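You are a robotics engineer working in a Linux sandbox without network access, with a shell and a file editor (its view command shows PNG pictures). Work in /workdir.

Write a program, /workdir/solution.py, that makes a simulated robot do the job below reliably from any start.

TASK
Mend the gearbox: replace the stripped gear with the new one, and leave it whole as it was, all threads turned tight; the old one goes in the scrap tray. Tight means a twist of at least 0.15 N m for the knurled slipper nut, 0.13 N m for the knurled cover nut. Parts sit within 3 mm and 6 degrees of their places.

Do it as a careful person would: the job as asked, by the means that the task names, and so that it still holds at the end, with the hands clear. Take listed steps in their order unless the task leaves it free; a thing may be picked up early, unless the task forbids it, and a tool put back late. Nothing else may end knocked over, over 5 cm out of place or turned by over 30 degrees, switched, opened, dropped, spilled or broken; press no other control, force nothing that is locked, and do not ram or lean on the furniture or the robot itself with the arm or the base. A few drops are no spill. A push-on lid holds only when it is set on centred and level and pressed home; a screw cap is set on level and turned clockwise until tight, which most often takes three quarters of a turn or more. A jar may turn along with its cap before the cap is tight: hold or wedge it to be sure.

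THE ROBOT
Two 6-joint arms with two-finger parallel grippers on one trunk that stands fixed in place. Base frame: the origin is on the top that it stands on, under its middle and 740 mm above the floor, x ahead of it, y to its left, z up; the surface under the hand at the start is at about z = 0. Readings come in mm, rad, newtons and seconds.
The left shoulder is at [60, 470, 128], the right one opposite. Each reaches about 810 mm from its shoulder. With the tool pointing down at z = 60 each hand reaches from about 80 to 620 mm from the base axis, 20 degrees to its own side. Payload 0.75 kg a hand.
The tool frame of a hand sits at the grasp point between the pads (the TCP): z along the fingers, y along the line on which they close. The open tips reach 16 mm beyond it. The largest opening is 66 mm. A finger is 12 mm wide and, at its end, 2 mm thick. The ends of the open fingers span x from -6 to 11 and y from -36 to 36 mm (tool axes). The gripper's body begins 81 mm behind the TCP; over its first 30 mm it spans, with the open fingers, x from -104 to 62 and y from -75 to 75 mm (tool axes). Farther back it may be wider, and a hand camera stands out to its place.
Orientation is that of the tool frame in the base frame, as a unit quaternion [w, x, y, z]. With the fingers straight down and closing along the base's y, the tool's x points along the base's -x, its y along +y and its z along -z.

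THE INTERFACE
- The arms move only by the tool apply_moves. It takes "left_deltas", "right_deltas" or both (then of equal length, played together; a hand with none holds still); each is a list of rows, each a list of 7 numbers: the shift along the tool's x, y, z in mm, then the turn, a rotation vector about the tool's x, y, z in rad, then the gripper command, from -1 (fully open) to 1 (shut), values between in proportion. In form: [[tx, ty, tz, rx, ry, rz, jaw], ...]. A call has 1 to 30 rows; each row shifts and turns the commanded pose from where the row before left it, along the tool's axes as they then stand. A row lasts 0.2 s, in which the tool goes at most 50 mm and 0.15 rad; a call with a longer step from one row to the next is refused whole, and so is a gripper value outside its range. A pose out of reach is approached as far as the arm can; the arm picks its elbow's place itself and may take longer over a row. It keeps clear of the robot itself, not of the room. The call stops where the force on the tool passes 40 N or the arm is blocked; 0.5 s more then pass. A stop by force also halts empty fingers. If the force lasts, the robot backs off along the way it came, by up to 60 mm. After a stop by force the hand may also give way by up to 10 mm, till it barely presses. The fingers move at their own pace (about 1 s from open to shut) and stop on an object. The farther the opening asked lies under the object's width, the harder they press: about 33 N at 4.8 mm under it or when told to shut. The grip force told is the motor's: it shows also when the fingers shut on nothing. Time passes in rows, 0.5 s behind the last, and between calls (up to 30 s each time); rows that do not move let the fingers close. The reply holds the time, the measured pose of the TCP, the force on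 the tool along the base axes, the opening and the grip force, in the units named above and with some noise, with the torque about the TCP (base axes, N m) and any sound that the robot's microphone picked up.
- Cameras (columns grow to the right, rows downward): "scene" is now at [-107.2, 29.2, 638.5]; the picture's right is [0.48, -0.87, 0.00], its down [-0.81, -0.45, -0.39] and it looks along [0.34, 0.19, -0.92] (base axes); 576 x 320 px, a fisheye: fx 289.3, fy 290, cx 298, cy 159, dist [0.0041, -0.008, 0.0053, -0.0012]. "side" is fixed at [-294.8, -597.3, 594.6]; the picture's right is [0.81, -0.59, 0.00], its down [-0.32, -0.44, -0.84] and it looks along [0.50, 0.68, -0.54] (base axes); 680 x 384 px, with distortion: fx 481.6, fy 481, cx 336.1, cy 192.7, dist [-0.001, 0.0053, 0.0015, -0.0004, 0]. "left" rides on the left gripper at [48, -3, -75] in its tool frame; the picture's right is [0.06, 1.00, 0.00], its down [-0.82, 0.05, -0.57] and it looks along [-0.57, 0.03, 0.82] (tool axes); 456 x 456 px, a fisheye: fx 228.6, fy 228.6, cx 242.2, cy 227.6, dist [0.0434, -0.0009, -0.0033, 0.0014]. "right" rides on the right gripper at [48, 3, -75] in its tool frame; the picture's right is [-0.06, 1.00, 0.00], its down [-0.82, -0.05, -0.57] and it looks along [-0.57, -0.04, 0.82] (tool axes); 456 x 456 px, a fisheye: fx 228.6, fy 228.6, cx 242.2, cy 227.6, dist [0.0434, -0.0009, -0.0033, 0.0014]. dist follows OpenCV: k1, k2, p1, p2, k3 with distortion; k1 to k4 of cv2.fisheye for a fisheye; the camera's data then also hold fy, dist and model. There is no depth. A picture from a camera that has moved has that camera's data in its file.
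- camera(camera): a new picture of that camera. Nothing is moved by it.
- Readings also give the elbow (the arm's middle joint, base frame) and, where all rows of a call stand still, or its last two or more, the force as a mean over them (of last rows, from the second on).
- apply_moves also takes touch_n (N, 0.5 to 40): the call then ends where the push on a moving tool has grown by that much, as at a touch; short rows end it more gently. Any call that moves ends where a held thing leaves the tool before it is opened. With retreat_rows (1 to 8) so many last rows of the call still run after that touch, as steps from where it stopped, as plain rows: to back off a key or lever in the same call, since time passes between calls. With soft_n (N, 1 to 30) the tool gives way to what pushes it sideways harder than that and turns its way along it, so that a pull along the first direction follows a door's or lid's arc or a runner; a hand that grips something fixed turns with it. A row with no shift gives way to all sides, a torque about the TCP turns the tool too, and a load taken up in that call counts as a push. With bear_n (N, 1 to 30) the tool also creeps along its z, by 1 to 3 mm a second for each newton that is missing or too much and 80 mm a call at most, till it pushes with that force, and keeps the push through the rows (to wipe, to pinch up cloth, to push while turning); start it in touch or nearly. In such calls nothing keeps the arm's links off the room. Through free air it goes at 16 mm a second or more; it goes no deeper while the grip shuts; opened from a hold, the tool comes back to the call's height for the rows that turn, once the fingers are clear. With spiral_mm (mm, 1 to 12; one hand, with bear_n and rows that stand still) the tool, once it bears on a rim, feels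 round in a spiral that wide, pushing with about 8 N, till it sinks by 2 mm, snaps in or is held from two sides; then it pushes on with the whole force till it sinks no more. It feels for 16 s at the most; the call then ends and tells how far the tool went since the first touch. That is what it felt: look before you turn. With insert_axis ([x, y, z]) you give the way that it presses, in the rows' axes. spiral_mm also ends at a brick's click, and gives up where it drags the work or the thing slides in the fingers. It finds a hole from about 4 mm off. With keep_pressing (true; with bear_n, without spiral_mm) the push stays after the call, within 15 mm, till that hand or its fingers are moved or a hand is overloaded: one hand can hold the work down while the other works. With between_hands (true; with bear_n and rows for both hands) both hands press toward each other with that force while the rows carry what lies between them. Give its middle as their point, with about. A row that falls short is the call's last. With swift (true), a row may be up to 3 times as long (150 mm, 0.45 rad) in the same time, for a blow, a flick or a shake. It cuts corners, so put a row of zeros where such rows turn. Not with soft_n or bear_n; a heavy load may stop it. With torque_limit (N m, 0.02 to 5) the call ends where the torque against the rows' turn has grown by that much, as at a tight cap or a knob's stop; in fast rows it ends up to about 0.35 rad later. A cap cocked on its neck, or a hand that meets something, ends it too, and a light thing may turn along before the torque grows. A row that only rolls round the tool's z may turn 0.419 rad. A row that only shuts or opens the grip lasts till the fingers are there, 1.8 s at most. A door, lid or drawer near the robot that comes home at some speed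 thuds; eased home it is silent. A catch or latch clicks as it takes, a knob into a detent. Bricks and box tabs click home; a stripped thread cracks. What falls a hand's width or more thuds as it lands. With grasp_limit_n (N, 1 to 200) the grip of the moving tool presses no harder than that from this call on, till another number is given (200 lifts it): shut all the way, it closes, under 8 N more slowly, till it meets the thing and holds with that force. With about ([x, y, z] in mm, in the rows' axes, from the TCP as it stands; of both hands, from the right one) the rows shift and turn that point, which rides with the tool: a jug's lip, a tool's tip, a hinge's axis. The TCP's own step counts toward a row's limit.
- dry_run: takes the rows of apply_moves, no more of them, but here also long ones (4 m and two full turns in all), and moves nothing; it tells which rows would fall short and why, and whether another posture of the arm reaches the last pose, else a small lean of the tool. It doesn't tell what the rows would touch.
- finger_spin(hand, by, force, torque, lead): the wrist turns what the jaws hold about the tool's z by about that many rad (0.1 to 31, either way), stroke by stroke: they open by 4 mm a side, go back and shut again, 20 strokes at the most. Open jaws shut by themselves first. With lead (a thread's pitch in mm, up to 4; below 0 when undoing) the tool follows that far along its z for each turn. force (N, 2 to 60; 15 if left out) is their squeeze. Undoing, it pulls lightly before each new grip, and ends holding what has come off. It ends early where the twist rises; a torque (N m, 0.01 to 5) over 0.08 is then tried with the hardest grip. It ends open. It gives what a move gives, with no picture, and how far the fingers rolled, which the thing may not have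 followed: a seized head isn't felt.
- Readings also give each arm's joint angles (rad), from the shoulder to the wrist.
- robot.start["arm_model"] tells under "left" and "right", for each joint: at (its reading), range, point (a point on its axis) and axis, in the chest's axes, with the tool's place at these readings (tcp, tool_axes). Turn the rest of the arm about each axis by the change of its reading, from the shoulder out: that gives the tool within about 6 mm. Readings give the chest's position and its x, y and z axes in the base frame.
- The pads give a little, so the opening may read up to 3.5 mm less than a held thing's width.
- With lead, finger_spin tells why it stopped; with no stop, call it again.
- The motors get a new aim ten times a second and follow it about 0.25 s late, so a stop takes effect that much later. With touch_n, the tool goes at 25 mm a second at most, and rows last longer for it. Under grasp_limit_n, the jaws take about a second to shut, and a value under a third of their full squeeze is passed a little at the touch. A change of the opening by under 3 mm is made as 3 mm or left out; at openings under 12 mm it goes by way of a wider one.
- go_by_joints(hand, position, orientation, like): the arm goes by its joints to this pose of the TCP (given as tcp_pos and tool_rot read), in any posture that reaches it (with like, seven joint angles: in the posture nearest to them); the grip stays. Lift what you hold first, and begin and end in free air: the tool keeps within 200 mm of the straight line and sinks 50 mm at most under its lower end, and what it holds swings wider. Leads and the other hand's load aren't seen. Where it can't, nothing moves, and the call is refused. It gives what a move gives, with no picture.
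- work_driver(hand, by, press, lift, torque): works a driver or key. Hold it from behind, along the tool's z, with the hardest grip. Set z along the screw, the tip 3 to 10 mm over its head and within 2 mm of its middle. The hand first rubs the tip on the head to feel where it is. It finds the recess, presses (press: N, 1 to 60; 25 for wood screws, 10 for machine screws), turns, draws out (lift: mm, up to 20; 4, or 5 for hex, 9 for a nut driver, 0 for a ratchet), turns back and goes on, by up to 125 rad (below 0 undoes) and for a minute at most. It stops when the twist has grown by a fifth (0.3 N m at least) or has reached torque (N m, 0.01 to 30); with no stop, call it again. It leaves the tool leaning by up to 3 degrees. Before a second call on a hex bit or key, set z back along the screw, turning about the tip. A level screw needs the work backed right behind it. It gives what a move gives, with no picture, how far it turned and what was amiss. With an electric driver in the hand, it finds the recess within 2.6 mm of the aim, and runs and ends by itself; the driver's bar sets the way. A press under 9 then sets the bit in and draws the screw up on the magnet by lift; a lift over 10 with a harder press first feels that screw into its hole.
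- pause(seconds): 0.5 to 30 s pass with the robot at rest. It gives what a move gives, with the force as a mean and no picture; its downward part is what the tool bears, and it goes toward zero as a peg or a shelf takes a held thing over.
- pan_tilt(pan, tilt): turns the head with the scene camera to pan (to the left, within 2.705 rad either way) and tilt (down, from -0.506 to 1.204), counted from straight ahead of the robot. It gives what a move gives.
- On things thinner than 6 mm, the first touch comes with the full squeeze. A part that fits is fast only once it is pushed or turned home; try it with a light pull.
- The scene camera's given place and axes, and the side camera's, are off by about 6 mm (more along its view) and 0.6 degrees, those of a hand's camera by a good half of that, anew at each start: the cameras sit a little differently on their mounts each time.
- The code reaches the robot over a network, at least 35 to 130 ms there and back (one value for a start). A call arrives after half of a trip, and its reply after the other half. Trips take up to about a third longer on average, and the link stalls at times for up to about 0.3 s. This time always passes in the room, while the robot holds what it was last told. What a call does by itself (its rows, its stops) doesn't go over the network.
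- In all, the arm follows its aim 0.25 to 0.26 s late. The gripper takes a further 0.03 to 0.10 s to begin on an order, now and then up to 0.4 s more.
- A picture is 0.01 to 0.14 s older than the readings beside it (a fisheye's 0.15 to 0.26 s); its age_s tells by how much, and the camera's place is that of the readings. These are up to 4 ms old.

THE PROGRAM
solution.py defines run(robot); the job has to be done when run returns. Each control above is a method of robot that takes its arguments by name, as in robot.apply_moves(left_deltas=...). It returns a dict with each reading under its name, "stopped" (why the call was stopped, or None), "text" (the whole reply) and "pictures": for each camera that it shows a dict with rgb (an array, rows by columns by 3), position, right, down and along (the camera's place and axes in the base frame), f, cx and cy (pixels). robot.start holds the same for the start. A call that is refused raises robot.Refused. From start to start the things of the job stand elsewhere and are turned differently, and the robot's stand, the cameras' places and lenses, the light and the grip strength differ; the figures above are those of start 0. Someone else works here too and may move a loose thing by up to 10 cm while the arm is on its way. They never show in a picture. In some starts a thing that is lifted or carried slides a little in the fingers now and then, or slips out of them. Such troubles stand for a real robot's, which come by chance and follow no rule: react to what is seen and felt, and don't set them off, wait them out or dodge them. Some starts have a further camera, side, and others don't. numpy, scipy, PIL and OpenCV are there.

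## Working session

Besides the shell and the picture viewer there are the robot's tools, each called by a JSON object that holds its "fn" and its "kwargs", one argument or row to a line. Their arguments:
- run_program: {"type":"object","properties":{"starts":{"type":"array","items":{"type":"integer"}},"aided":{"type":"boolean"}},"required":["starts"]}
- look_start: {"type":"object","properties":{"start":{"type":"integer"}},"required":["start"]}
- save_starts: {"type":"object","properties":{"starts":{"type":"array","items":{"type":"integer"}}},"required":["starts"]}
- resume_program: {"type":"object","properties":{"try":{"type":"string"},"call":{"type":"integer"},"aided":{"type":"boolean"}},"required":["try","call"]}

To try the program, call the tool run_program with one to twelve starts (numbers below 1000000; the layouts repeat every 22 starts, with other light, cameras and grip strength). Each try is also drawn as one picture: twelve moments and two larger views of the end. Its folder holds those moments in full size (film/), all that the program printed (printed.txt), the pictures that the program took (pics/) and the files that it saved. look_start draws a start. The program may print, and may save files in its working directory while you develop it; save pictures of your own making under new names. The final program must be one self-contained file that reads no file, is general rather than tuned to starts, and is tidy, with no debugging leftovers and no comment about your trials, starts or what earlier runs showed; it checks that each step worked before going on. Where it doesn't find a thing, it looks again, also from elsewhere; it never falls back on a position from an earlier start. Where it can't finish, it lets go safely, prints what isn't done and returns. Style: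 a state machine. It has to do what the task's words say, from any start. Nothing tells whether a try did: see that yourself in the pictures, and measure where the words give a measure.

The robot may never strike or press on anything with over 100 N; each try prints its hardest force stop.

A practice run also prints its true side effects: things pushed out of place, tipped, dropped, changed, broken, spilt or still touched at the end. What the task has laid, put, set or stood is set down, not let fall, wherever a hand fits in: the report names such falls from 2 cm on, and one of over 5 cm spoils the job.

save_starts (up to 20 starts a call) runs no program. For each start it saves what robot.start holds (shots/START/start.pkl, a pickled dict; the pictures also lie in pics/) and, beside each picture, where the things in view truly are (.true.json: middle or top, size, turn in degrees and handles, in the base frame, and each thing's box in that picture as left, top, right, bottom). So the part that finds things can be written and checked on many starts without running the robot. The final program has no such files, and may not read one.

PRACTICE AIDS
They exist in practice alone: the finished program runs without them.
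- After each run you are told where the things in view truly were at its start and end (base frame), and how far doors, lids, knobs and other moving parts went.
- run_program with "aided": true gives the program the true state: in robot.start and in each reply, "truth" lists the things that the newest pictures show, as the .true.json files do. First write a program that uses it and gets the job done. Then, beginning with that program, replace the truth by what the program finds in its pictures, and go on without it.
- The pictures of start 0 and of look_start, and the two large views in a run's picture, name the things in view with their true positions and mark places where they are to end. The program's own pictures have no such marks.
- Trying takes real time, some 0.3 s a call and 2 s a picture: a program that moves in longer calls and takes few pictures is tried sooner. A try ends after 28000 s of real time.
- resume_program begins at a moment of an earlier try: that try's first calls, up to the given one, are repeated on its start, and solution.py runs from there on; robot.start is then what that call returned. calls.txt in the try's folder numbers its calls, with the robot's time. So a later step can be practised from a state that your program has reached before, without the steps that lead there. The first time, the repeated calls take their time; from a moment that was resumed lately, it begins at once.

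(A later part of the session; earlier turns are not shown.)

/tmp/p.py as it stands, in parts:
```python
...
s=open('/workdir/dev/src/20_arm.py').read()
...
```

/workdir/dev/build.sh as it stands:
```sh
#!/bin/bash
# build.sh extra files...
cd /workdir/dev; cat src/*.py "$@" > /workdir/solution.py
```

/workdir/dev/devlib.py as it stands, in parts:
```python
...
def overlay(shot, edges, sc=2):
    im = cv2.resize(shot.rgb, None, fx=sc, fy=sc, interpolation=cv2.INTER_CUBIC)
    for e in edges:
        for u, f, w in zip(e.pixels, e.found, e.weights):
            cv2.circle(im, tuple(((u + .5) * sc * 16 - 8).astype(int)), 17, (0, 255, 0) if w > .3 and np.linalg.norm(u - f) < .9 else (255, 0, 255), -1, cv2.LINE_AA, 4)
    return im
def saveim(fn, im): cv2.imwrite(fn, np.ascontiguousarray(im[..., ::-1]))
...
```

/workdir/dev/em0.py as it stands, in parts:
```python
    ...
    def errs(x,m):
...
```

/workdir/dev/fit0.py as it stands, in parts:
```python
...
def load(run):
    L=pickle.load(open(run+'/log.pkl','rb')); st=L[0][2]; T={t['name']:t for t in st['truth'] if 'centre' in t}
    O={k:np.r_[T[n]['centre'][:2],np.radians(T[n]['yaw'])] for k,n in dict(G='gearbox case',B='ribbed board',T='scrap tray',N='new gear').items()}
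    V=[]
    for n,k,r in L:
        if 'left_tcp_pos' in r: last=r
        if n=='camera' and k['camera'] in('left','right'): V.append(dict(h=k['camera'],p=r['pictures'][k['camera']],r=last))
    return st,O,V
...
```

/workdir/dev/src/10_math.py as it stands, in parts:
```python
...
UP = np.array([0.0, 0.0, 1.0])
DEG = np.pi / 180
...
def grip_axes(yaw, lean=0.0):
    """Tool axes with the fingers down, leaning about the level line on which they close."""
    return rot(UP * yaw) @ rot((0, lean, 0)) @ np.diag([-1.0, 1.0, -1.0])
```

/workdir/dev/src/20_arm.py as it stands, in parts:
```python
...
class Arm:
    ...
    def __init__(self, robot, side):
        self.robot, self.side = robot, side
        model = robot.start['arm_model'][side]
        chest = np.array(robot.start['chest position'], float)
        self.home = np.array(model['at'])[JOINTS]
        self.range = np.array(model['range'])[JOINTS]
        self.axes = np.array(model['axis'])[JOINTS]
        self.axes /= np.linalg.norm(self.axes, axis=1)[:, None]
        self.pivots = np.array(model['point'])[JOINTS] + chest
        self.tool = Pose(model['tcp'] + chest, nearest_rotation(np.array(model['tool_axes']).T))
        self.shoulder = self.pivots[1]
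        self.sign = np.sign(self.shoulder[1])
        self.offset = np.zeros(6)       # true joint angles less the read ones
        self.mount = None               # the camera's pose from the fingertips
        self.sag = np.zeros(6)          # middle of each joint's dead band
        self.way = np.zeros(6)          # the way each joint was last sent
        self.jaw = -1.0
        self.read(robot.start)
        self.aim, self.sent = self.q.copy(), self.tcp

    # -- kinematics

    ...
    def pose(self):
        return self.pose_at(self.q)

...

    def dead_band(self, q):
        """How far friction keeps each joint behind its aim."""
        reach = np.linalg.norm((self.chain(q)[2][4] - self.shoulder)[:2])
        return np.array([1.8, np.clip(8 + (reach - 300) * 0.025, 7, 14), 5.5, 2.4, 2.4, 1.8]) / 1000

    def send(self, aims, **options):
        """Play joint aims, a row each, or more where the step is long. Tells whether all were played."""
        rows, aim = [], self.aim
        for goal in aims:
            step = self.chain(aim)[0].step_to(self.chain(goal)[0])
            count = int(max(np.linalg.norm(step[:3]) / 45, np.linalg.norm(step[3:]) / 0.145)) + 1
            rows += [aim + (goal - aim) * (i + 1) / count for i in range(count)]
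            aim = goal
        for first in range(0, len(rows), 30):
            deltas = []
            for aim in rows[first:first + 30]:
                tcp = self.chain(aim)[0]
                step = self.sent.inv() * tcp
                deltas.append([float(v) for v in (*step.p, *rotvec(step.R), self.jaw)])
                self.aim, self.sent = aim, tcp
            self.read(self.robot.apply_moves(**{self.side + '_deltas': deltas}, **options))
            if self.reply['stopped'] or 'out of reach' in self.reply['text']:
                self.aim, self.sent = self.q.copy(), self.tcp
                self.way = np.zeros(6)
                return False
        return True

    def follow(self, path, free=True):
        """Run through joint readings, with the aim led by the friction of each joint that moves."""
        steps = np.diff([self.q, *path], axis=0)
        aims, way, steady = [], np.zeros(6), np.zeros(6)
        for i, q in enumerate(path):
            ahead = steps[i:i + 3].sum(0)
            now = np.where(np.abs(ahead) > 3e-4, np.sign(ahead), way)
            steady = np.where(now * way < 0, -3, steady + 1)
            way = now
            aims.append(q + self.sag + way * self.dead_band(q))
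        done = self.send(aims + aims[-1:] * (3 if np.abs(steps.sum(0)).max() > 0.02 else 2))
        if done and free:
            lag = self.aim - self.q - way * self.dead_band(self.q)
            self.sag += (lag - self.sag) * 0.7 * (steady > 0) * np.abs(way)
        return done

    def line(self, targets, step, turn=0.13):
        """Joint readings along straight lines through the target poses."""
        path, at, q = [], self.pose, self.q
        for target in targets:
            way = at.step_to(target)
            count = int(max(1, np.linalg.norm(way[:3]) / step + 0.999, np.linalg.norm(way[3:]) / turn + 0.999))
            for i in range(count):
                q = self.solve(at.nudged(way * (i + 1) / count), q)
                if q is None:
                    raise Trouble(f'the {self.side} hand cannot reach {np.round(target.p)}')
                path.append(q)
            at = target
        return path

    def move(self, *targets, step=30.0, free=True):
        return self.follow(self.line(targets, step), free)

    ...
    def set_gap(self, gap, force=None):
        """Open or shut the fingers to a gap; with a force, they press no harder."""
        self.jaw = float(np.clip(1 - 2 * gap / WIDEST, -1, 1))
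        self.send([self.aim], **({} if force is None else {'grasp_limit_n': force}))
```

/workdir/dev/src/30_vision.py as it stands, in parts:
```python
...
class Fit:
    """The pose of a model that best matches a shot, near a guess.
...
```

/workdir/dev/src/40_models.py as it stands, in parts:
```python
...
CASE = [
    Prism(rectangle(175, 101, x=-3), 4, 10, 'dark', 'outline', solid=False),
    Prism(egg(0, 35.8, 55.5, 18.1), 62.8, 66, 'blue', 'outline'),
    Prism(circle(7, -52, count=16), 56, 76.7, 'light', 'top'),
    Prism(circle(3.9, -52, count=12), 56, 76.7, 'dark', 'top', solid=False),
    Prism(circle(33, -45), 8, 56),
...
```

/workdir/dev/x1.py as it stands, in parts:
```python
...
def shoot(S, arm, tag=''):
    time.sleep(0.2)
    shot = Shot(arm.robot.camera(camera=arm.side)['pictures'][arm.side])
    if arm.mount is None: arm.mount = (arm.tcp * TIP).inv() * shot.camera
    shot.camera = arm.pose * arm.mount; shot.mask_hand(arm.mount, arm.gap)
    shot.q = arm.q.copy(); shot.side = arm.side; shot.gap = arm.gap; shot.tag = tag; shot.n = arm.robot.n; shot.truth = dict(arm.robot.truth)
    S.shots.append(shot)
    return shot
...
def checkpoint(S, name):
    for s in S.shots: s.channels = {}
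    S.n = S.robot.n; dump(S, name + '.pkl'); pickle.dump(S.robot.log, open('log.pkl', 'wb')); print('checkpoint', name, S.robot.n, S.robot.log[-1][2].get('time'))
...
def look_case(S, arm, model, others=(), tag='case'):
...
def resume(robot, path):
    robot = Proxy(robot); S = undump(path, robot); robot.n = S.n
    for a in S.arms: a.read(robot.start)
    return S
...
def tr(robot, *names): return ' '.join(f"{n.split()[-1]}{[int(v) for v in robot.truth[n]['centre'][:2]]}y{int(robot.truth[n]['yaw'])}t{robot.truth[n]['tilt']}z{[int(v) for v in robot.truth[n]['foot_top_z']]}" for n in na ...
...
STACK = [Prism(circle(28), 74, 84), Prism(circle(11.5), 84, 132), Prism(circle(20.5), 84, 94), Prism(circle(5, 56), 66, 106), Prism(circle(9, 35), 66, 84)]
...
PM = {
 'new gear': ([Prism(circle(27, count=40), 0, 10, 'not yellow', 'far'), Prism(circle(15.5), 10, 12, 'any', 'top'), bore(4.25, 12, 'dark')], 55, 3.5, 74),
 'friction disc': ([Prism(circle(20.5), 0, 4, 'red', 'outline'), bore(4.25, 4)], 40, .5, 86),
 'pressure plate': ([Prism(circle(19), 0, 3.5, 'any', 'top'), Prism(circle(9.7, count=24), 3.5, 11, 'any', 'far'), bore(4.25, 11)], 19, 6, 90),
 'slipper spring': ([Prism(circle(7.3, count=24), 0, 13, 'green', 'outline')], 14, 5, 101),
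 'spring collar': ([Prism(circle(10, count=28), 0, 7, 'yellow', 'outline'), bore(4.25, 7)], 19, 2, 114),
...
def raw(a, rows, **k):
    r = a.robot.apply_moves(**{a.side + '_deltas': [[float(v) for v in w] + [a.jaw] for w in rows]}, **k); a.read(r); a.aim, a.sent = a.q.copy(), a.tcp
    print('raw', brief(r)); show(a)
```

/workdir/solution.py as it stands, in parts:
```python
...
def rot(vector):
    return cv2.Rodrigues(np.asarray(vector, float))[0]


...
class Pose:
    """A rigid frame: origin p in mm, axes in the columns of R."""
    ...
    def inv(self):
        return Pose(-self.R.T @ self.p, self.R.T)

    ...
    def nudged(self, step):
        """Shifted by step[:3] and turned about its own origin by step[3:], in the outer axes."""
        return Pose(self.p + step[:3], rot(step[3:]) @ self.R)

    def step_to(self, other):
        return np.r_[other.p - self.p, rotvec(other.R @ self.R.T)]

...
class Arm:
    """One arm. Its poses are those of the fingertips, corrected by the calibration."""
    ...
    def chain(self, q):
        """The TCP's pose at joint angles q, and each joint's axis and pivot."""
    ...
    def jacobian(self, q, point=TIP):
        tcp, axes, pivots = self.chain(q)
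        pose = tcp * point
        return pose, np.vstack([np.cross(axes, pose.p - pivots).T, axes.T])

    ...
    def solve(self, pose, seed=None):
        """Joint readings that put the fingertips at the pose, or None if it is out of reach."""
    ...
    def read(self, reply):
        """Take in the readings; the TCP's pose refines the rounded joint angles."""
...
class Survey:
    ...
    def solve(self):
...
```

View /tmp/a.png

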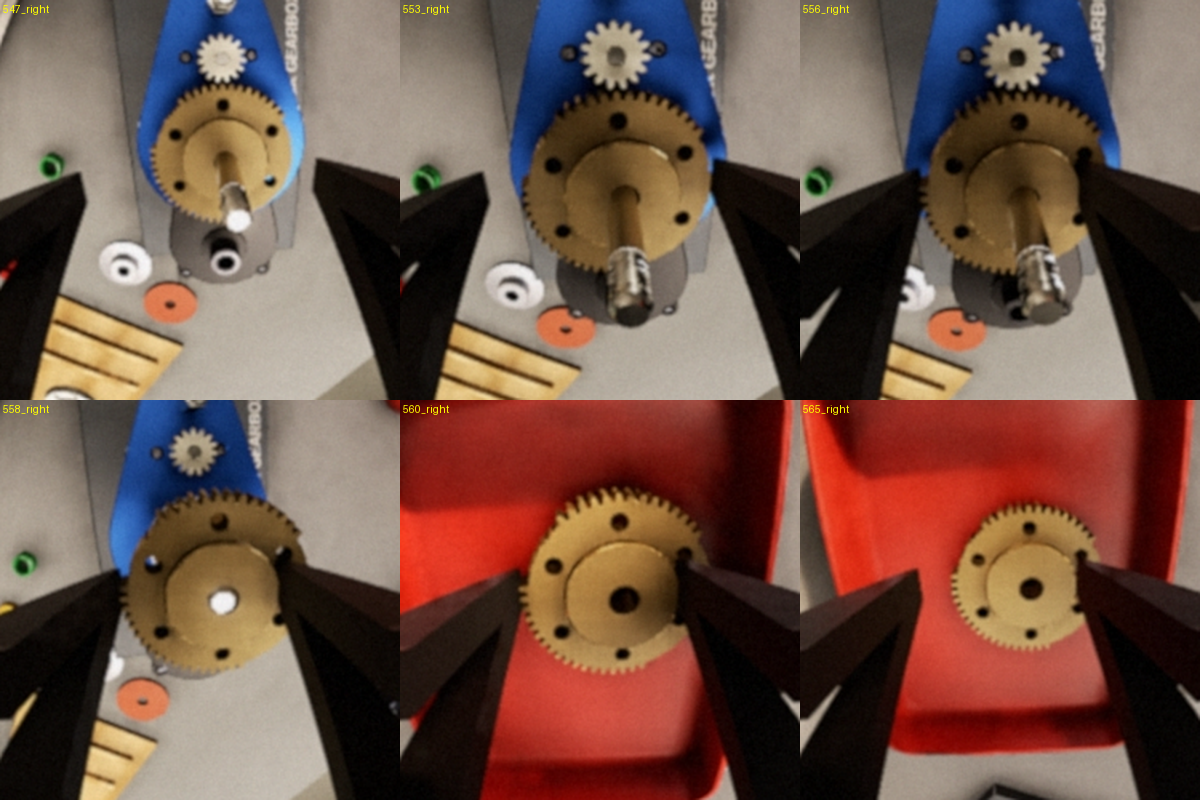

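View /tmp/b.png

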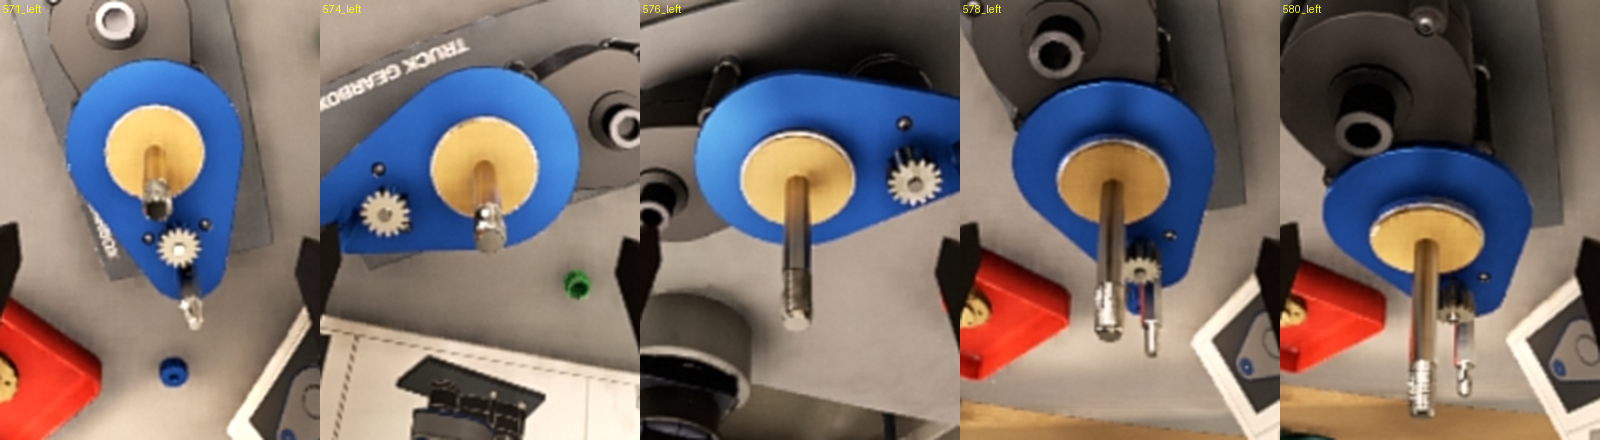

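View /tmp/s.png

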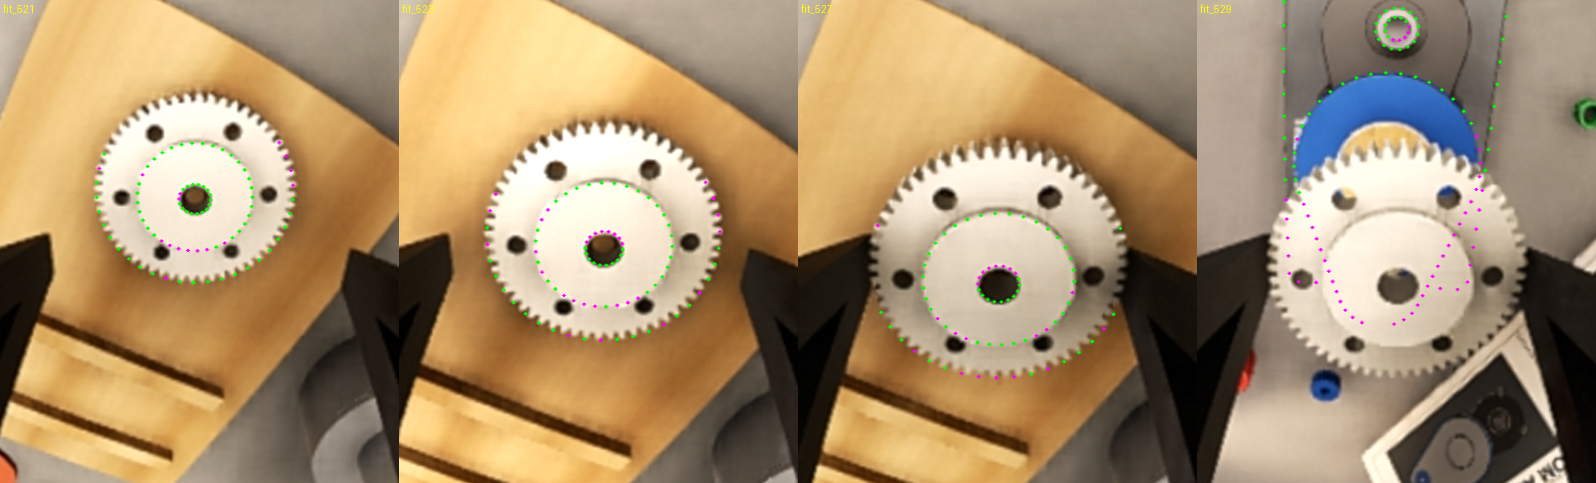

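```bash
cd /workdir; ls runs/*/log.pkl; cat > dev/kf0.py <<'EOF'
import sys,pickle,glob; sys.path.insert(0,'/workdir')
import solution as s, numpy as np
np.set_printoptions(linewidth=220,suppress=True,precision=1)
def calls(runs,h):
    """runs: list of (dir, upto)"""
    out=[]
    for d,n in runs:
        L=pickle.load(open('runs/'+d+'/log.pkl','rb'))
        if not out: st=L[0][2]
        out+=L[1:n+1] if n else L[1:]
    return st,out
chain21=[('012_start21',58),('014_start21',125),('015_start21',37),('016_start21',33),('017_start21',95),('018_start21',73),('019_start21',40),('020_start21',0)]
sets=[chain21]+[[(f.split('/')[1],0)] for f in sorted(glob.glob('runs/0[01]*/log.pkl')) if f[5:8]<'012']
def run(runs,h,mode,P0,Qp,Qr,verbose=False):
    st,L=calls(runs,h)
    class R: start=st
    a=s.Arm(R,h); sent=a.tcp; aim=a.q.copy(); errs=[]
    def ik(T,q):
        q=q.copy()
        for _ in range(6):
            at,J=a.jacobian(q,s.Pose()); q+=np.linalg.solve(J,at.step_to(T))
        return q
    th=np.array([0,0,10,5.5,1.8,2.4,0.])/1000; P=np.diag(np.r_[[.5]*3,[.002]*3,np.array(P0)/1000]**2)
    def feat(q,w):
        pv=a.chain(q)[2]; g2=np.linalg.norm((pv[4]-a.shoulder)[:2])/400; g3=np.linalg.norm((pv[4]-pv[2])[:2])/300
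        H=np.zeros((6,7)); H[1,0]=g2; H[2,1]=g3; H[1,2]=w[1]*g2; H[2,3]=w[2]; H[0,4]=w[0]; H[5,4]=w[5]; H[3,5]=w[3]; H[4,5]=w[4]; H[1,6]=w[1]*(1-g2)
        return H
    for i,(n,k,r) in enumerate(L):
        if n in('finger_spin','go_by_joints'): a.read(r); sent=a.tcp; aim=a.q.copy(); continue
        if n!='apply_moves' or h+'_deltas' not in k: continue
        aims=[aim]; s0=sent; q0=a.q.copy()
        for w in k[h+'_deltas']: sent=sent*s.Pose(w[:3],s.rot(w[3:6])); aims.append(ik(sent,aims[-1]))
        a.read(r); aim=aims[-1]
        if r['stopped'] or 'out of reach' in r['text']: sent=a.tcp; aim=a.q.copy(); P[:6]=0; P[:,:6]=0; continue
        d=np.diff(aims,axis=0)
        if np.abs(d).max()<1e-5: continue
        dp=sent.p-s0.p; F=np.eye(13); F[:3,3:6]=-np.cross(np.eye(3),dp).T*-1*-1
        F[:3,3:6]=np.array([np.cross(e,dp) for e in np.eye(3)]).T
        P=F@P@F.T; P[:6,:6]+=np.diag(np.r_[[Qp[0]+Qp[1]*np.linalg.norm(dp)]*3,[Qr]*3]**2)
        w=np.zeros(6); ok=np.zeros(6,bool)
        for j in range(6):
            c=d[:,j]; nz=np.where(np.abs(c)>2e-4)[0]
            if len(nz):
                w[j]=np.sign(c[nz[-1]]); rev=[x for x in nz if c[x]*w[j]<0]
                ok[j]=(not rev or nz[-1]-rev[-1]>=4) and (a.q[j]-q0[j])*w[j]>1e-3 or (rev and nz[-1]-rev[-1]>=6)
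        contact=r[h+'_finger_force']>3 and np.linalg.norm(dp)<20 or abs(r[h+'_force'][2])>8
        if contact or not ok.any() or np.abs(d[-2:]).max()>1e-5: continue
        _,J=a.jacobian(aim,s.Pose()); Ji=np.linalg.inv(J); Hf=feat(a.q,w)
        nu=(aim-a.q-Hf@th)[ok]; H=np.hstack([-Ji,Hf])[ok]
        full=np.zeros(6); full[ok]=nu; errs.append((np.linalg.norm(dp),*(a.jacobian(a.q)[1]@full)[:3],ok[:3].all()))
        Rm=np.diag((np.array([.7,1.5,1.2,1,1,1])[ok]/1000)**2)
        if mode=='kf':
            K=P@H.T@np.linalg.inv(H@P@H.T+Rm); x=K@nu; P=P-K@H@P; th=th+x[6:]; sent=sent.nudged(x[:6]); aim=ik(sent,aim)
        else:
            aim=aim-full*mode; sent=a.chain(aim)[0]
        if verbose: print(i,round(np.linalg.norm(dp)),full*1e3,np.array(errs[-1][1:4]),th*1e3)
    return np.array(errs).reshape(-1,5),th
def ev(mode,P0=(6,4,3,1.5,.6,1,3),Qp=(.4,.004),Qr=.002,show=False):
    E=[]
    for runs in sets:
        for h in('left','right'):
            e,th=run(runs,h,mode,P0,Qp,Qr); E.append(e)
            if show and len(e)>4: print(runs[0][0],h,len(e),th*1e3)
    E=np.vstack(E); print(mode,Qp,Qr,' | '.join(f'{lo}-{hi}: n{m.sum()} {np.sqrt((E[m,1:4]**2).mean(0)).round(1)}' for lo,hi in((0,10),(10,50),(50,150),(150,900)) for m in [(E[:,0]>=lo)&(E[:,0]<hi)]))
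if __name__=='__main__':
    ev(1.0); ev(.7); ev('kf',show=True); ev('kf',Qp=(.2,.002)); ev('kf',Qr=.004); ev('kf',Qr=.001,Qp=(.6,.006))
EOF
time python3 dev/kf0.py
```

```text
runs/003_start0/log.pkl
runs/004_start0/log.pkl
runs/004_start13/log.pkl
runs/004_start18/log.pkl
runs/006_start0/log.pkl
runs/006_start1/log.pkl
runs/006_start15/log.pkl
runs/006_start22/log.pkl
runs/006_start23/log.pkl
runs/006_start25/log.pkl
runs/006_start3/log.pkl
runs/006_start37/log.pkl
runs/007_start0/log.pkl
runs/007_start13/log.pkl
runs/007_start21/log.pkl
runs/007_start9/log.pkl
runs/008_start21/log.pkl
runs/009_start13/log.pkl
runs/009_start21/log.pkl
runs/009_start9/log.pkl
runs/010_start21/log.pkl
runs/011_start21/log.pkl
runs/012_start21/log.pkl
runs/014_start21/log.pkl
runs/015_start21/log.pkl
runs/016_start21/log.pkl
runs/017_start21/log.pkl
runs/018_start21/log.pkl
runs/019_start21/log.pkl
runs/020_start21/log.pklTraceback (most recent call last):
  File "/workdir/dev/kf0.py", line 66, in <module>
    ev(1.0); ev(.7); ev('kf',show=True); ev('kf',Qp=(.2,.002)); ev('kf',Qr=.004); ev('kf',Qr=.001,Qp=(.6,.006))
    ~~^^^^^
  File "/workdir/dev/kf0.py", line 62, in ev
    e,th=run(runs,h,mode,P0,Qp,Qr); E.append(e)
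         ~~~^^^^^^^^^^^^^^^^^^^^^^
  File "/workdir/dev/kf0.py", line 17, in run
    a=s.Arm(R,h); sent=a.tcp; aim=a.q.copy(); errs=[]
  File "/workdir/solution.py", line 93, in __init__
    model = robot.start['arm_model'][side]
            ~~~~~~~~~~~^^^^^^^^^^^^^
KeyError: 'arm_model'

real	0m3.510s
user	0m3.617s
sys	0m0.076s
```

```bash
cd /workdir; python3 - <<'EOF'
s=open('dev/kf0.py').read()
s=s.replace("if f[5:8]<'012']","if '007'<=f[5:8]<'012' and 'arm_model' in pickle.load(open(f,'rb'))[0][2]]")
open('dev/kf0.py','w').write(s)
EOF
time python3 dev/kf0.py
```

```text
1.0 (0.4, 0.004) 0.002 0-10: n422 [0.8 0.8 1.2] | 10-50: n237 [1.1 1.2 1.8] | 50-150: n46 [1.5 1.8 2.5] | 150-900: n45 [1.9 1.7 2.8]
0.7 (0.4, 0.004) 0.002 0-10: n417 [0.7 0.8 1.1] | 10-50: n242 [1.  1.1 1.7] | 50-150: n46 [1.6 1.6 2.3] | 150-900: n45 [1.7 1.7 2.4]
012_start21 left 111 [-10.5  -2.9  10.8   5.2   1.3   1.3   1.2]
012_start21 right 75 [-9.8 -2.7 10.1  5.1  2.8  1.7 -2. ]
009_start13 left 74 [-7.2  1.  10.2  5.2  2.   0.9 -0.5]
009_start13 right 76 [-7.2 -0.  10.2  4.8  1.9  1.7 -0.9]
009_start21 left 74 [-6.9  2.9 10.9  5.3  1.5  1.8  0.4]
009_start21 right 77 [-6.9  1.6 10.7  5.8  2.   2.  -0.3]
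009_start9 left 69 [-6.4  1.7 10.7  6.4  1.8  1.8 -0. ]
009_start9 right 72 [-5.4 -0.2 10.5  6.1  2.3  1.6  0.5]
010_start21 left 8 [-3.   0.8 11.8  6.4  2.   1.7 -2.1]
010_start21 right 8 [-3.8  0.1 11.2  6.4  2.6  1.9  0.2]
011_start21 left 53 [-2.3 -1.8 10.5  5.3  1.9  2.3 -0.8]
011_start21 right 53 [-2.6  0.4 10.8  5.6  2.5  2.3  0. ]
kf (0.4, 0.004) 0.002 0-10: n416 [0.7 0.8 0.9] | 10-50: n243 [1.  1.  1.5] | 50-150: n46 [1.7 1.7 1.6] | 150-900: n45 [1.7 1.9 1.9]
kf (0.2, 0.002) 0.002 0-10: n411 [0.7 0.8 1. ] | 10-50: n248 [0.9 1.  1.5] | 50-150: n46 [1.8 1.6 1.5] | 150-900: n45 [1.6 1.9 1.9]
kf (0.4, 0.004) 0.004 0-10: n411 [0.7 0.8 1. ] | 10-50: n249 [1.  1.  1.5] | 50-150: n46 [1.8 1.8 1.6] | 150-900: n45 [1.7 1.8 2.1]
kf (0.6, 0.006) 0.001 0-10: n411 [0.7 0.8 1. ] | 10-50: n248 [1.  1.1 1.6] | 50-150: n46 [1.7 1.8 2. ] | 150-900: n45 [1.8 1.9 1.8]
real	0m53.512s
user	0m52.834s
sys	0m0.239s
```

```bash
cd /workdir/dev; python3 - <<'EOF'
s=open('src/20_arm.py').read()
old=s[s.index("    def dead_band(self"):s.index("    def send(self")]
new='''    def friction(self, q):
        """The middle and the half width of the band in which each joint rests behind its aim."""
        reach = np.linalg.norm((self.chain(q)[2][4] - self.shoulder)[:2]) / 400
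        return np.array([0, -7.5 * reach, 0, 0, 0, 0]) / 1000, np.array([2, 10.5 * reach, 5.4, 1.7, 1.7, 2]) / 1000

'''
s=s.replace(old,new)
old=s[s.index("    def follow(self"):s.index("    def line(self")]
new='''    def follow(self, path, free=True, rest=True):
        """Run through joint readings, with the aim led by the friction of each joint that moves.

        In free air, where the arm stops tells how far the command has drifted from our record of it.
        """
        steps = np.diff([self.q, *path], axis=0)
        aims, way, steady = [], np.zeros(6), np.zeros(6)
        for i, q in enumerate(path):
            ahead = steps[i:i + 3].sum(0)
            now = np.where(np.abs(ahead) > 3e-4, np.sign(ahead), way)
            steady = np.where(now * way < 0, -3, steady + 1)
            way = now
            sag, band = self.friction(q)
            aims.append(q + sag + way * band)
        aims += aims[-1:] * (3 if np.abs(steps.sum(0)).max() > 0.02 else 2)
        done = self.send(aims + [q + sag] * rest)
        if done and free:
            lag = q + way * band - self.q
            drift = np.where((steady > 0) & (way != 0), 0.75 * (lag - way * band), lag - np.clip(lag, -band, band))
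            self.aim = self.aim - drift
            self.sent = self.chain(self.aim)[0]
        return done

'''
s=s.replace(old,new)
s=s.replace("""        self.sag = np.zeros(6)          # middle of each joint's dead band
        self.way = np.zeros(6)          # the way each joint was last sent
""","").replace("                self.way = np.zeros(6)\n","")
s=s.replace("""        self.aim, self.sent = self.q.copy(), self.tcp

    # -- kin""","""        self.aim, self.sent = self.q.copy(), self.tcp

    # -- kin""")
open('src/20_arm.py','w').write(s)
EOF
cat > m.py <<'EOF'
def run(robot):
    S = resume(robot, '/workdir/runs/020_start21/gearover.pkl'); robot = S.robot; a, r = S.arms
    R = grip_axes(S.places['case'].yaw); held = S.held; model = PM['new gear'][0]
    def target(z, d=0): return Pose(S.places['case']((0, 0, z)) - R @ held.p + d, R)
    for i in range(2): a.move(target(143 + i * 3)); print(a.pose.step_to(target(143 + i * 3)))
    look_case(S, a, CASE + STACK, [(model, a.pose * held)])
    a.move(target(143, -45 * R[:, 0])); look_case(S, a, CASE + STACK, [(model, a.pose * held)])
    d = np.array([1.8, 1.8, 0])
    a.move(target(139, d)); a.move(target(133, d), step=2); print('miss', a.pose.step_to(target(133)), tr(robot, 'new gear', 'gearbox case'))
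    raw(a, [[0] * 6] * 3, bear_n=4, spiral_mm=4); shoot(S, a, 'spiral'); print(tr(robot, 'new gear', 'gearbox case'))
    checkpoint(S, 'spiral')
EOF
./build.sh devlib.py x1.py m.py
```

```text
(no output)
```

{"fn": "resume_program", "kwargs": {
  "try": "020_start21",
  "call": 529,
  "aided": true
}}

```text
start 21: the program ran to its end; ended at 1017 s after 9 calls; force stops 1, the hardest at 40 N; side effects: slipper spur is still touched; picture: runs/021_start21/film.png
truly, at the start (base frame, mm): gearbox case middle [206.0, 8.0, 65.0], turned -52.0 degrees; new gear middle [174.0, 315.0, 12.0], turned -87.0 degrees; clutch cover middle [219.0, -9.0, 102.0], turned -52.0 degrees; knurled cover nut middle [242.0, -38.0, 105.0], turned -52.0 degrees; scrap tray top [156.0, -211.0, 4.0], turned -112.0 degrees; leaflet middle [431.0, 18.0, 133.0], turned -88.0 degrees; scrap tray middle [156.0, -211.0, 14.0], turned -112.0 degrees; ribbed board middle [177.0, 267.0, 7.0], turned -87.0 degrees
truly, at the end (base frame, mm): gearbox case middle [204.0, 5.0, 65.0], turned -54.0 degrees; new gear middle [205.0, 3.0, 80.0], turned -80.0 degrees; friction disc middle [154.0, 139.0, 2.0], turned -77.0 degrees; pressure plate middle [201.0, 124.0, 6.0], turned -70.0 degrees; slipper spring middle [275.0, 80.0, 7.0], turned -62.0 degrees; spring collar middle [272.0, 123.0, 4.0], turned -59.0 degrees; clutch cover middle [297.0, 264.0, 36.0], turned -55.0 degrees; knurled slipper nut middle [278.0, 172.0, 6.0], turned -53.0 degrees; knurled cover nut middle [279.0, -151.0, 7.0], turned -19.0 degrees; stripped gear middle [150.0, -204.0, 10.0], turned -111.0 degrees; scrap tray top [156.0, -211.0, 4.0], turned -112.0 degrees; leaflet middle [433.0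, 16.0, 133.0], turned -88.0 degrees; scrap tray middle [156.0, -211.0, 14.0], turned -112.0 degrees; ribbed board middle [176.0, 267.0, 7.0], turned -87.0 degrees
[-1.21 -1.77  2.16 -0.   -0.01 -0.  ]
[ 0.16  1.35 -1.29  0.    0.   -0.  ]
look left [-0.32 -0.13 -0.01 -0.23] z -0.02 tilt 0.22 69 82
look left [-0.03  0.05 -0.11 -0.16] z -0.13 tilt 0.07 73 93
miss [-0.39 -1.29  3.86 -0.   -0.    0.  ] gear[206, 3]y-80t0z[129, 141] case[204, 5]y-54t0z[0, 131]
raw time: 1017.0 | the left tool went since the first touch: [-0.6, 0.9, -0.6] | stops so far: 1, the hardest at 40 N
   at [205.86   2.22  76.32] yaw 2.23 F [5.7, -14.0, 8.8] T [0.22, 0.06, 0.03] gap 54.8 24.3
gear[205, 3]y-80t0z[74, 86] case[204, 5]y-54t0z[0, 131]
checkpoint spiral 538 None
```

```bash
cd /workdir/dev; cat > m.py <<'EOF'
def run(robot):
    S = resume(robot, '/workdir/runs/020_start21/gearover.pkl'); robot = S.robot; a, r = S.arms
    R = grip_axes(S.places['case'].yaw); held = S.held; model = PM['new gear'][0]
    def target(z, d=0, yaw=0):
        Q = rot(UP * yaw) @ R
        return Pose(S.places['case']((0, 0, z)) - Q @ held.p + d, Q)
    for i in range(3): a.move(target(150 - i * 3))
    look_case(S, a, CASE + STACK, [(model, a.pose * held)])
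    for d in ((0, 0), (2, 0), (-2, 0), (0, 2), (0, -2), (3, 0), (0, 3), (-3, 0)):
        d = np.r_[d, 0]
        a.move(target(140, d), step=4); a.move(target(135, d), step=2); e0 = target(135).step_to(a.pose)[:3]
        a.move(target(125, d), step=1.5, free=False); e = target(125).step_to(a.pose)[:3]
        h = Fit(shoot(S, a, 'try'), model, a.pose * held, [2, 2, .5, .05, .05, .002])
        print(d[:2], 'before', e0, 'after', e, 'F', a.reply['left_force'], 'held', (a.pose.inv() * h.pose).p, round(h.pose.tilt / DEG, 1), tr(robot, 'new gear'))
        a.move(Pose([*a.pose.p[:2], 139], R), step=3, free=False)
    raw(a, [[0] * 6] * 3, bear_n=4, spiral_mm=4)
    for yaw in (0, 1.7, 3.4, 5.1):
        a.move(target(92, 0, yaw * DEG), step=4, free=False); a.move(target(72, 0, yaw * DEG), step=2, free=False)
        print(yaw, target(74, 0, yaw * DEG).step_to(a.pose) * [1, 1, 1, 57, 57, 57], a.reply['left_force'], tr(robot, 'new gear', 'gearbox case')); shoot(S, a, 'mesh')
    checkpoint(S, 'mesh')
EOF
./build.sh devlib.py x1.py m.py
```

```text
(no output)
```

{"fn": "resume_program", "kwargs": {
  "try": "020_start21",
  "call": 529,
  "aided": true
}}

```text
start 21: the program ran to its end; ended at 1093 s after 57 calls; force stops 0; side effects: slipper spur is still touched; picture: runs/022_start21/film.png
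truly, at the start (base frame, mm): gearbox case middle [206.0, 8.0, 65.0], turned -52.0 degrees; new gear middle [174.0, 315.0, 12.0], turned -87.0 degrees; clutch cover middle [219.0, -9.0, 102.0], turned -52.0 degrees; knurled cover nut middle [242.0, -38.0, 105.0], turned -52.0 degrees; scrap tray top [156.0, -211.0, 4.0], turned -112.0 degrees; leaflet middle [431.0, 18.0, 133.0], turned -88.0 degrees; scrap tray middle [156.0, -211.0, 14.0], turned -112.0 degrees; ribbed board middle [177.0, 267.0, 7.0], turned -87.0 degrees
truly, at the end (base frame, mm): gearbox case middle [203.0, 6.0, 65.0], turned -54.0 degrees; new gear middle [215.0, -1.0, 101.0], turned -143.0 degrees; friction disc middle [154.0, 139.0, 2.0], turned -77.0 degrees; pressure plate middle [201.0, 124.0, 6.0], turned -70.0 degrees; slipper spring middle [275.0, 80.0, 7.0], turned -62.0 degrees; spring collar middle [272.0, 123.0, 4.0], turned -59.0 degrees; clutch cover middle [297.0, 264.0, 36.0], turned -55.0 degrees; knurled slipper nut middle [278.0, 172.0, 6.0], turned -53.0 degrees; knurled cover nut middle [279.0, -151.0, 7.0], turned -19.0 degrees; stripped gear middle [150.0, -204.0, 10.0], turned -111.0 degrees; scrap tray top [156.0, -211.0, 4.0], turned -112.0 degrees; leaflet middle [433.0, 16.0, 133.0], turned -88.0 degrees; scrap tray middle [156.0, -211.0, 14.0], turned -112.0 degrees; ribbed board middle [176.0, 267.0, 7.0], turned -87.0 degrees
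look left [-0.13 -0.2  -0.03 -0.21] z -0.03 tilt 0.19 70 80
[0 0] before [ 0.14  0.72 -1.18] after [-0.28 -0.13  0.55] F [0.9, -5.7, 3.1] held [-1.55  0.17  3.  ] 1.2 gear[206, 1]y-80t0z[126, 138]
[2 0] before [ 1.77  0.11 -1.31] after [ 0.17 -0.06  0.85] F [-1.0, 0.4, -0.1] held [-1.21  0.3   2.99] 3.3 gear[206, 2]y-80t6z[123, 142]
[-2  0] before [-2.06 -0.69  1.61] after [-0.37  0.75 -0.29] F [-1.2, 6.0, -3.8] held [-1.23  0.26  3.01] 3.3 gear[206, 2]y-80t6z[121, 141]
[0 2] before [0.52 1.69 0.27] after [-0.67  0.72 -2.18] F [1.7, -5.1, -0.8] held [-1.26  0.24  3.02] 3.0 gear[206, 2]y-80t5z[120, 138]
[ 0 -2] before [ 0.28 -2.17 -0.99] after [ 0.94 -2.28  3.06] F [1.8, -4.1, 4.6] held [-2.19  0.22  3.02] 1.5 gear[207, -1]y-81t16z[118, 151]
[3 0] before [ 3.93  0.28 -0.96] after [ 1.66 -2.06  3.23] F [2.0, -6.7, 2.2] held [-2.08  0.21  2.98] 1.4 gear[208, 0]y-82t16z[119, 151]
[0 3] before [0.   4.16 0.11] after [ 0.23 -0.12  3.52] F [1.1, -5.1, -1.8] held [-1.98  0.18  3.06] 1.2 gear[206, 2]y-82t16z[119, 151]
[-3  0] before [-4.08  0.13  0.27] after [-2.14 -2.65  5.55] F [2.7, -7.1, 6.4] held [-2.1   0.14  3.04] 0.7 gear[204, -1]y-81t15z[121, 153]
  !! 574 apply_moves stopped in row 3 (left hand): it sank and bears again, or is held from two sides; the commanded pose is now the measured one ['the left tool went since the first touch: [3.9, -1.3, -5.5]', 'stops so far: 1, the hardest at 40 N', 'stopped in row 3 (left hand): it sank and bears again, or is held from two sides; the commanded pose is now the measured one']
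raw time: 1066.7 | the left tool went since the first touch: [3.9, -1.3, -5.5] | stops so far: 1, the hardest at 40 N | stopped in row 3 (left hand): it sank and bears again, or is held from two sides; the commanded pose is now the measured one
   at [210.73  -4.63 127.  ] yaw 2.22 F [2.2, -4.1, 2.1] T [0.23, 0.19, 0.02] gap 54.8 24.0
0 [ 7.85 -5.2  18.1  -2.75 -1.31  0.31] [3.5, -6.1, 13.9] gear[215, -4]y-149t90z[63, 140] case[204, 5]y-54t0z[0, 131]
1.7 [ 7.15 -3.48 17.91 -2.32 -1.2   0.3 ] [1.0, 1.5, 11.7] gear[214, -3]y-147t90z[63, 140] case[203, 6]y-54t0z[0, 131]
3.4 [ 8.06 -2.78 18.07 -2.33 -1.25  0.6 ] [0.3, 6.2, 10.8] gear[215, -2]y-145t90z[63, 140] case[203, 6]y-54t0z[0, 131]
5.1 [ 8.12 -2.21 17.94 -2.24 -1.2   0.57] [1.7, 0.0, 11.4] gear[215, -1]y-143t90z[63, 140] case[203, 6]y-54t0z[0, 131]
checkpoint mesh 586 None
```

```bash
cd /workdir; cat $(ls -d runs/* | tail -1)/printed.txt | head -9
```

```text
look left [-0.13 -0.2  -0.03 -0.21] z -0.03 tilt 0.19 70 80
[0 0] before [ 0.14  0.72 -1.18] after [-0.28 -0.13  0.55] F [0.9, -5.7, 3.1] held [-1.55  0.17  3.  ] 1.2 gear[206, 1]y-80t0z[126, 138]
[2 0] before [ 1.77  0.11 -1.31] after [ 0.17 -0.06  0.85] F [-1.0, 0.4, -0.1] held [-1.21  0.3   2.99] 3.3 gear[206, 2]y-80t6z[123, 142]
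[-2  0] before [-2.06 -0.69  1.61] after [-0.37  0.75 -0.29] F [-1.2, 6.0, -3.8] held [-1.23  0.26  3.01] 3.3 gear[206, 2]y-80t6z[121, 141]
[0 2] before [0.52 1.69 0.27] after [-0.67  0.72 -2.18] F [1.7, -5.1, -0.8] held [-1.26  0.24  3.02] 3.0 gear[206, 2]y-80t5z[120, 138]
[ 0 -2] before [ 0.28 -2.17 -0.99] after [ 0.94 -2.28  3.06] F [1.8, -4.1, 4.6] held [-2.19  0.22  3.02] 1.5 gear[207, -1]y-81t16z[118, 151]
[3 0] before [ 3.93  0.28 -0.96] after [ 1.66 -2.06  3.23] F [2.0, -6.7, 2.2] held [-2.08  0.21  2.98] 1.4 gear[208, 0]y-82t16z[119, 151]
[0 3] before [0.   4.16 0.11] after [ 0.23 -0.12  3.52] F [1.1, -5.1, -1.8] held [-1.98  0.18  3.06] 1.2 gear[206, 2]y-82t16z[119, 151]
[-3  0] before [-4.08  0.13  0.27] after [-2.14 -2.65  5.55] F [2.7, -7.1, 6.4] held [-2.1   0.14  3.04] 0.7 gear[204, -1]y-81t15z[121, 153]
```

```bash
cd /workdir/dev; cat >> x1.py <<'EOF'
def centre(a, t, within=.45, dz=.9, tries=10):
    for n in range(tries + 1):
        at, J = a.jacobian(a.q + a.offset); miss = at.step_to(t)
        if np.linalg.norm(miss[:2]) < within and abs(miss[2]) < dz and np.linalg.norm(miss[3:]) < .02 or n == tries: return n
        step = np.linalg.solve(J, miss); step[3:] *= np.abs(step[3:]) > .01
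        if abs(miss[2]) < dz * .7: miss[2] = 0
        step[:3] = np.linalg.solve(J[:3, :3], miss[:3] - J[:3, 3:] @ step[3:])
        step[:3] *= np.abs(step[:3]) * np.linalg.norm(J[:3, :3], axis=0) > within / 1.8
        a.follow([a.q + step])
def probe(a, depth, rows=3, rest=True):
    at, J = a.jacobian(a.q + a.offset); step = np.eye(6)[1] * -depth / J[2, 1]; q = a.q
    a.follow([q + step * (i + 1) / rows for i in range(rows)], free=False, rest=rest)
    return a.pose.p - at.p
def inhand(S, a, model, held, tag='held'):
    shot = shoot(S, a, tag); best = None
    for t in np.arange(-24, 25, 8) * DEG:
        g = a.pose * Pose((0, 0, -2)) * Pose(R=rot((0, t, 0))) * Pose((0, 0, 2)) * held
        f = Fit(shot, model, g, [2, 2, 1, .1, .1, .002], reaches=(4, 2.5, 2))
        if best is None or f.good > best.good: best = f
    saveim(f'fit_{shot.n:03d}.png', overlay(shot, [best.edges]))
    return best
EOF
cat > m.py <<'EOF'
def run(robot):
    S = resume(robot, '/workdir/runs/020_start21/gearover.pkl'); robot = S.robot; a, r = S.arms
    R = grip_axes(S.places['case'].yaw); held = S.held; model = PM['new gear'][0]
    def target(z, d=0, yaw=0):
        Q = rot(UP * yaw) @ R
        return Pose(S.places['case']((0, 0, z)) - Q @ held.p + d, Q)
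    a.set_gap(0, 200)
    for i in range(3): a.move(target(150 - i * 3))
    look_case(S, a, CASE + STACK, [(model, a.pose * held)])
    for d in ((0, 0), (1.5, 0), (-1.5, 0), (0, 1.5), (0, -1.5), (2.2, 0), (-2.2, 0), (0, 2.2), (0, -2.2), (3, 0), (0, -3), (0, 0)):
        d = np.r_[d, 0]
        a.move(target(134, d), step=3); n = centre(a, target(133, d)); e0 = target(131).step_to(a.pose)[:3]
        mv = probe(a, 7)
        h = inhand(S, a, model, held)
        print(d[:2], n, 'from', e0.round(1), 'to', (e0 + mv).round(1), 'tilt', round(h.pose.tilt / DEG, 1), h.good, tr(robot, 'new gear'))
        if not d.any() and e0[2] + mv[2] < -2 and robot.n > 560: break
        a.move(Pose([*a.pose.p[:2], 139], R), step=3, free=False)
    checkpoint(S, 'ontip')
    for yaw in (0, 1.7, 3.4, 5.1):
        a.move(target(87, 0, yaw * DEG), step=4, free=False); z = a.pose.p[2] - 3.1; mv = probe(a, 7); print(z, mv, tr(robot, 'new gear'))
        a.move(target(73, 0, yaw * DEG), step=2, free=False)
        print(yaw, target(74, 0, yaw * DEG).step_to(a.pose) * [1, 1, 1, 57, 57, 57], a.reply['left_force'], tr(robot, 'new gear', 'gearbox case')); shoot(S, a, 'mesh')
    checkpoint(S, 'mesh')
EOF
./build.sh devlib.py x1.py m.py
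```

```text
(no output)
```

{"fn": "resume_program", "kwargs": {
  "try": "020_start21",
  "call": 529,
  "aided": true
}}

```text
start 21: the program ran to its end; ended at 1191 s after 145 calls; force stops 0; side effects: slipper spur is still touched; picture: runs/023_start21/film.png
truly, at the start (base frame, mm): gearbox case middle [206.0, 8.0, 65.0], turned -52.0 degrees; new gear middle [174.0, 315.0, 12.0], turned -87.0 degrees; clutch cover middle [219.0, -9.0, 102.0], turned -52.0 degrees; knurled cover nut middle [242.0, -38.0, 105.0], turned -52.0 degrees; scrap tray top [156.0, -211.0, 4.0], turned -112.0 degrees; leaflet middle [431.0, 18.0, 133.0], turned -88.0 degrees; scrap tray middle [156.0, -211.0, 14.0], turned -112.0 degrees; ribbed board middle [177.0, 267.0, 7.0], turned -87.0 degrees
truly, at the end (base frame, mm): gearbox case middle [204.0, 5.0, 65.0], turned -54.0 degrees; new gear middle [206.0, 2.0, 80.0], turned -80.0 degrees; friction disc middle [154.0, 139.0, 2.0], turned -77.0 degrees; pressure plate middle [201.0, 124.0, 6.0], turned -70.0 degrees; slipper spring middle [275.0, 80.0, 7.0], turned -62.0 degrees; spring collar middle [272.0, 123.0, 4.0], turned -59.0 degrees; clutch cover middle [297.0, 264.0, 36.0], turned -55.0 degrees; knurled slipper nut middle [278.0, 172.0, 6.0], turned -53.0 degrees; knurled cover nut middle [279.0, -151.0, 7.0], turned -19.0 degrees; stripped gear middle [150.0, -204.0, 10.0], turned -111.0 degrees; scrap tray top [156.0, -211.0, 4.0], turned -112.0 degrees; leaflet middle [433.0, 16.0, 133.0], turned -88.0 degrees; scrap tray middle [156.0, -211.0, 14.0], turned -112.0 degrees; ribbed board middle [176.0, 267.0, 7.0], turned -87.0 degrees
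look left [-0.3  -0.04 -0.02 -0.12] z -0.03 tilt 0.22 73 81
[0 0] 8 from [ 0.  -0.4  1.2] to [-0.5  1.  -2.7] tilt 2.1 46 gear[206, 1]y-80t0z[127, 140]
[1.5 0. ] 3 from [ 1.2 -0.   2.6] to [0.6 2.2 1.1] tilt 1.7 46 gear[206, 4]y-80t0z[132, 144]
[-1.5  0. ] 1 from [-1.7  0.1  1.9] to [-0.9  0.7 -5.9] tilt 1.5 48 gear[205, 2]y-84t1z[125, 138]
[0.  1.5] 10 from [-0.   1.9  1.6] to [-0.7  1.3 -1.4] tilt 0.9 46 gear[206, 2]y-84t0z[130, 142]
[ 0.  -1.5] 3 from [ 0.1 -1.9  2.4] to [ 0.3 -3.  -0.7] tilt 1.7 50 gear[206, -1]y-84t1z[130, 143]
[2.2 0. ] 9 from [ 2.3 -0.4  2.4] to [ 2.7 -1.5 -0.7] tilt 0.9 43 gear[209, 0]y-84t1z[130, 143]
[-2.2  0. ] 9 from [-2.1  0.1  2.2] to [-2.2  0.2 -0.8] tilt 1.9 41 gear[204, 2]y-84t1z[129, 143]
[0.  2.2] 10 from [0.2 2.1 2.4] to [-0.3  0.9 -4. ] tilt 2.0 45 gear[206, 3]y-84t1z[126, 140]
[ 0.  -2.2] 7 from [-0.1 -2.4  1.4] to [ 0.6 -4.  -0.6] tilt 1.6 46 gear[206, -2]y-84t2z[129, 144]
[3 0] 6 from [2.8 0.1 2.2] to [ 2.9 -0.2 -0.3] tilt 2.3 46 gear[209, 1]y-85t2z[129, 144]
[ 0 -3] 10 from [-0.6 -1.6  0.7] to [-0.6 -1.9 -0.5] tilt 1.8 46 gear[205, 0]y-84t2z[129, 144]
[0 0] 1 from [ 0.  -0.3  1.7] to [-0.5  0.2 -4.5] tilt 1.2 46 gear[206, 2]y-84t2z[125, 140]
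checkpoint ontip 658 None
89.5928901126292 [-0.24  0.08 -5.69] gear[206, 2]y-85t2z[83, 97]
0 [-0.13  0.15  0.27 -0.14 -0.05 -0.1 ] [2.1, -10.2, 2.3] gear[206, 2]y-85t1z[74, 87] case[204, 5]y-54t0z[0, 131]
88.65672338681111 [-0.05  0.04 -4.24] gear[206, 3]y-83t1z[84, 97]
1.7 [-0.65  0.62  1.67 -0.23  0.03 -0.15] [0.5, -1.1, -0.9] gear[206, 2]y-83t1z[75, 89] case[204, 5]y-54t0z[0, 131]
87.7998742913386 [-0.2   0.78 -3.85] gear[206, 2]y-81t2z[83, 97]
3.4 [-0.5   0.06  1.87  0.1  -0.01 -0.15] [0.3, 0.9, -0.7] gear[206, 2]y-81t1z[75, 89] case[204, 5]y-54t0z[0, 131]
88.58851262225193 [-0.16 -0.13 -2.55] gear[206, 2]y-79t1z[85, 99]
5.1 [-0.48 -0.03  0.15  0.03 -0.01 -0.02] [1.4, -7.3, 4.4] gear[206, 2]y-80t1z[74, 87] case[204, 5]y-54t0z[0, 131]
checkpoint mesh 674 None
```

```bash
cd /workdir; cat $(ls -d runs/* | tail -1)/printed.txt | head -12
```

```text
look left [-0.3  -0.04 -0.02 -0.12] z -0.03 tilt 0.22 73 81
[0 0] 8 from [ 0.  -0.4  1.2] to [-0.5  1.  -2.7] tilt 2.1 46 gear[206, 1]y-80t0z[127, 140]
[1.5 0. ] 3 from [ 1.2 -0.   2.6] to [0.6 2.2 1.1] tilt 1.7 46 gear[206, 4]y-80t0z[132, 144]
[-1.5  0. ] 1 from [-1.7  0.1  1.9] to [-0.9  0.7 -5.9] tilt 1.5 48 gear[205, 2]y-84t1z[125, 138]
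[0.  1.5] 10 from [-0.   1.9  1.6] to [-0.7  1.3 -1.4] tilt 0.9 46 gear[206, 2]y-84t0z[130, 142]
[ 0.  -1.5] 3 from [ 0.1 -1.9  2.4] to [ 0.3 -3.  -0.7] tilt 1.7 50 gear[206, -1]y-84t1z[130, 143]
[2.2 0. ] 9 from [ 2.3 -0.4  2.4] to [ 2.7 -1.5 -0.7] tilt 0.9 43 gear[209, 0]y-84t1z[130, 143]
[-2.2  0. ] 9 from [-2.1  0.1  2.2] to [-2.2  0.2 -0.8] tilt 1.9 41 gear[204, 2]y-84t1z[129, 143]
[0.  2.2] 10 from [0.2 2.1 2.4] to [-0.3  0.9 -4. ] tilt 2.0 45 gear[206, 3]y-84t1z[126, 140]
[ 0.  -2.2] 7 from [-0.1 -2.4  1.4] to [ 0.6 -4.  -0.6] tilt 1.6 46 gear[206, -2]y-84t2z[129, 144]
[3 0] 6 from [2.8 0.1 2.2] to [ 2.9 -0.2 -0.3] tilt 2.3 46 gear[209, 1]y-85t2z[129, 144]
[ 0 -3] 10 from [-0.6 -1.6  0.7] to [-0.6 -1.9 -0.5] tilt 1.8 46 gear[205, 0]y-84t2z[129, 144]
```

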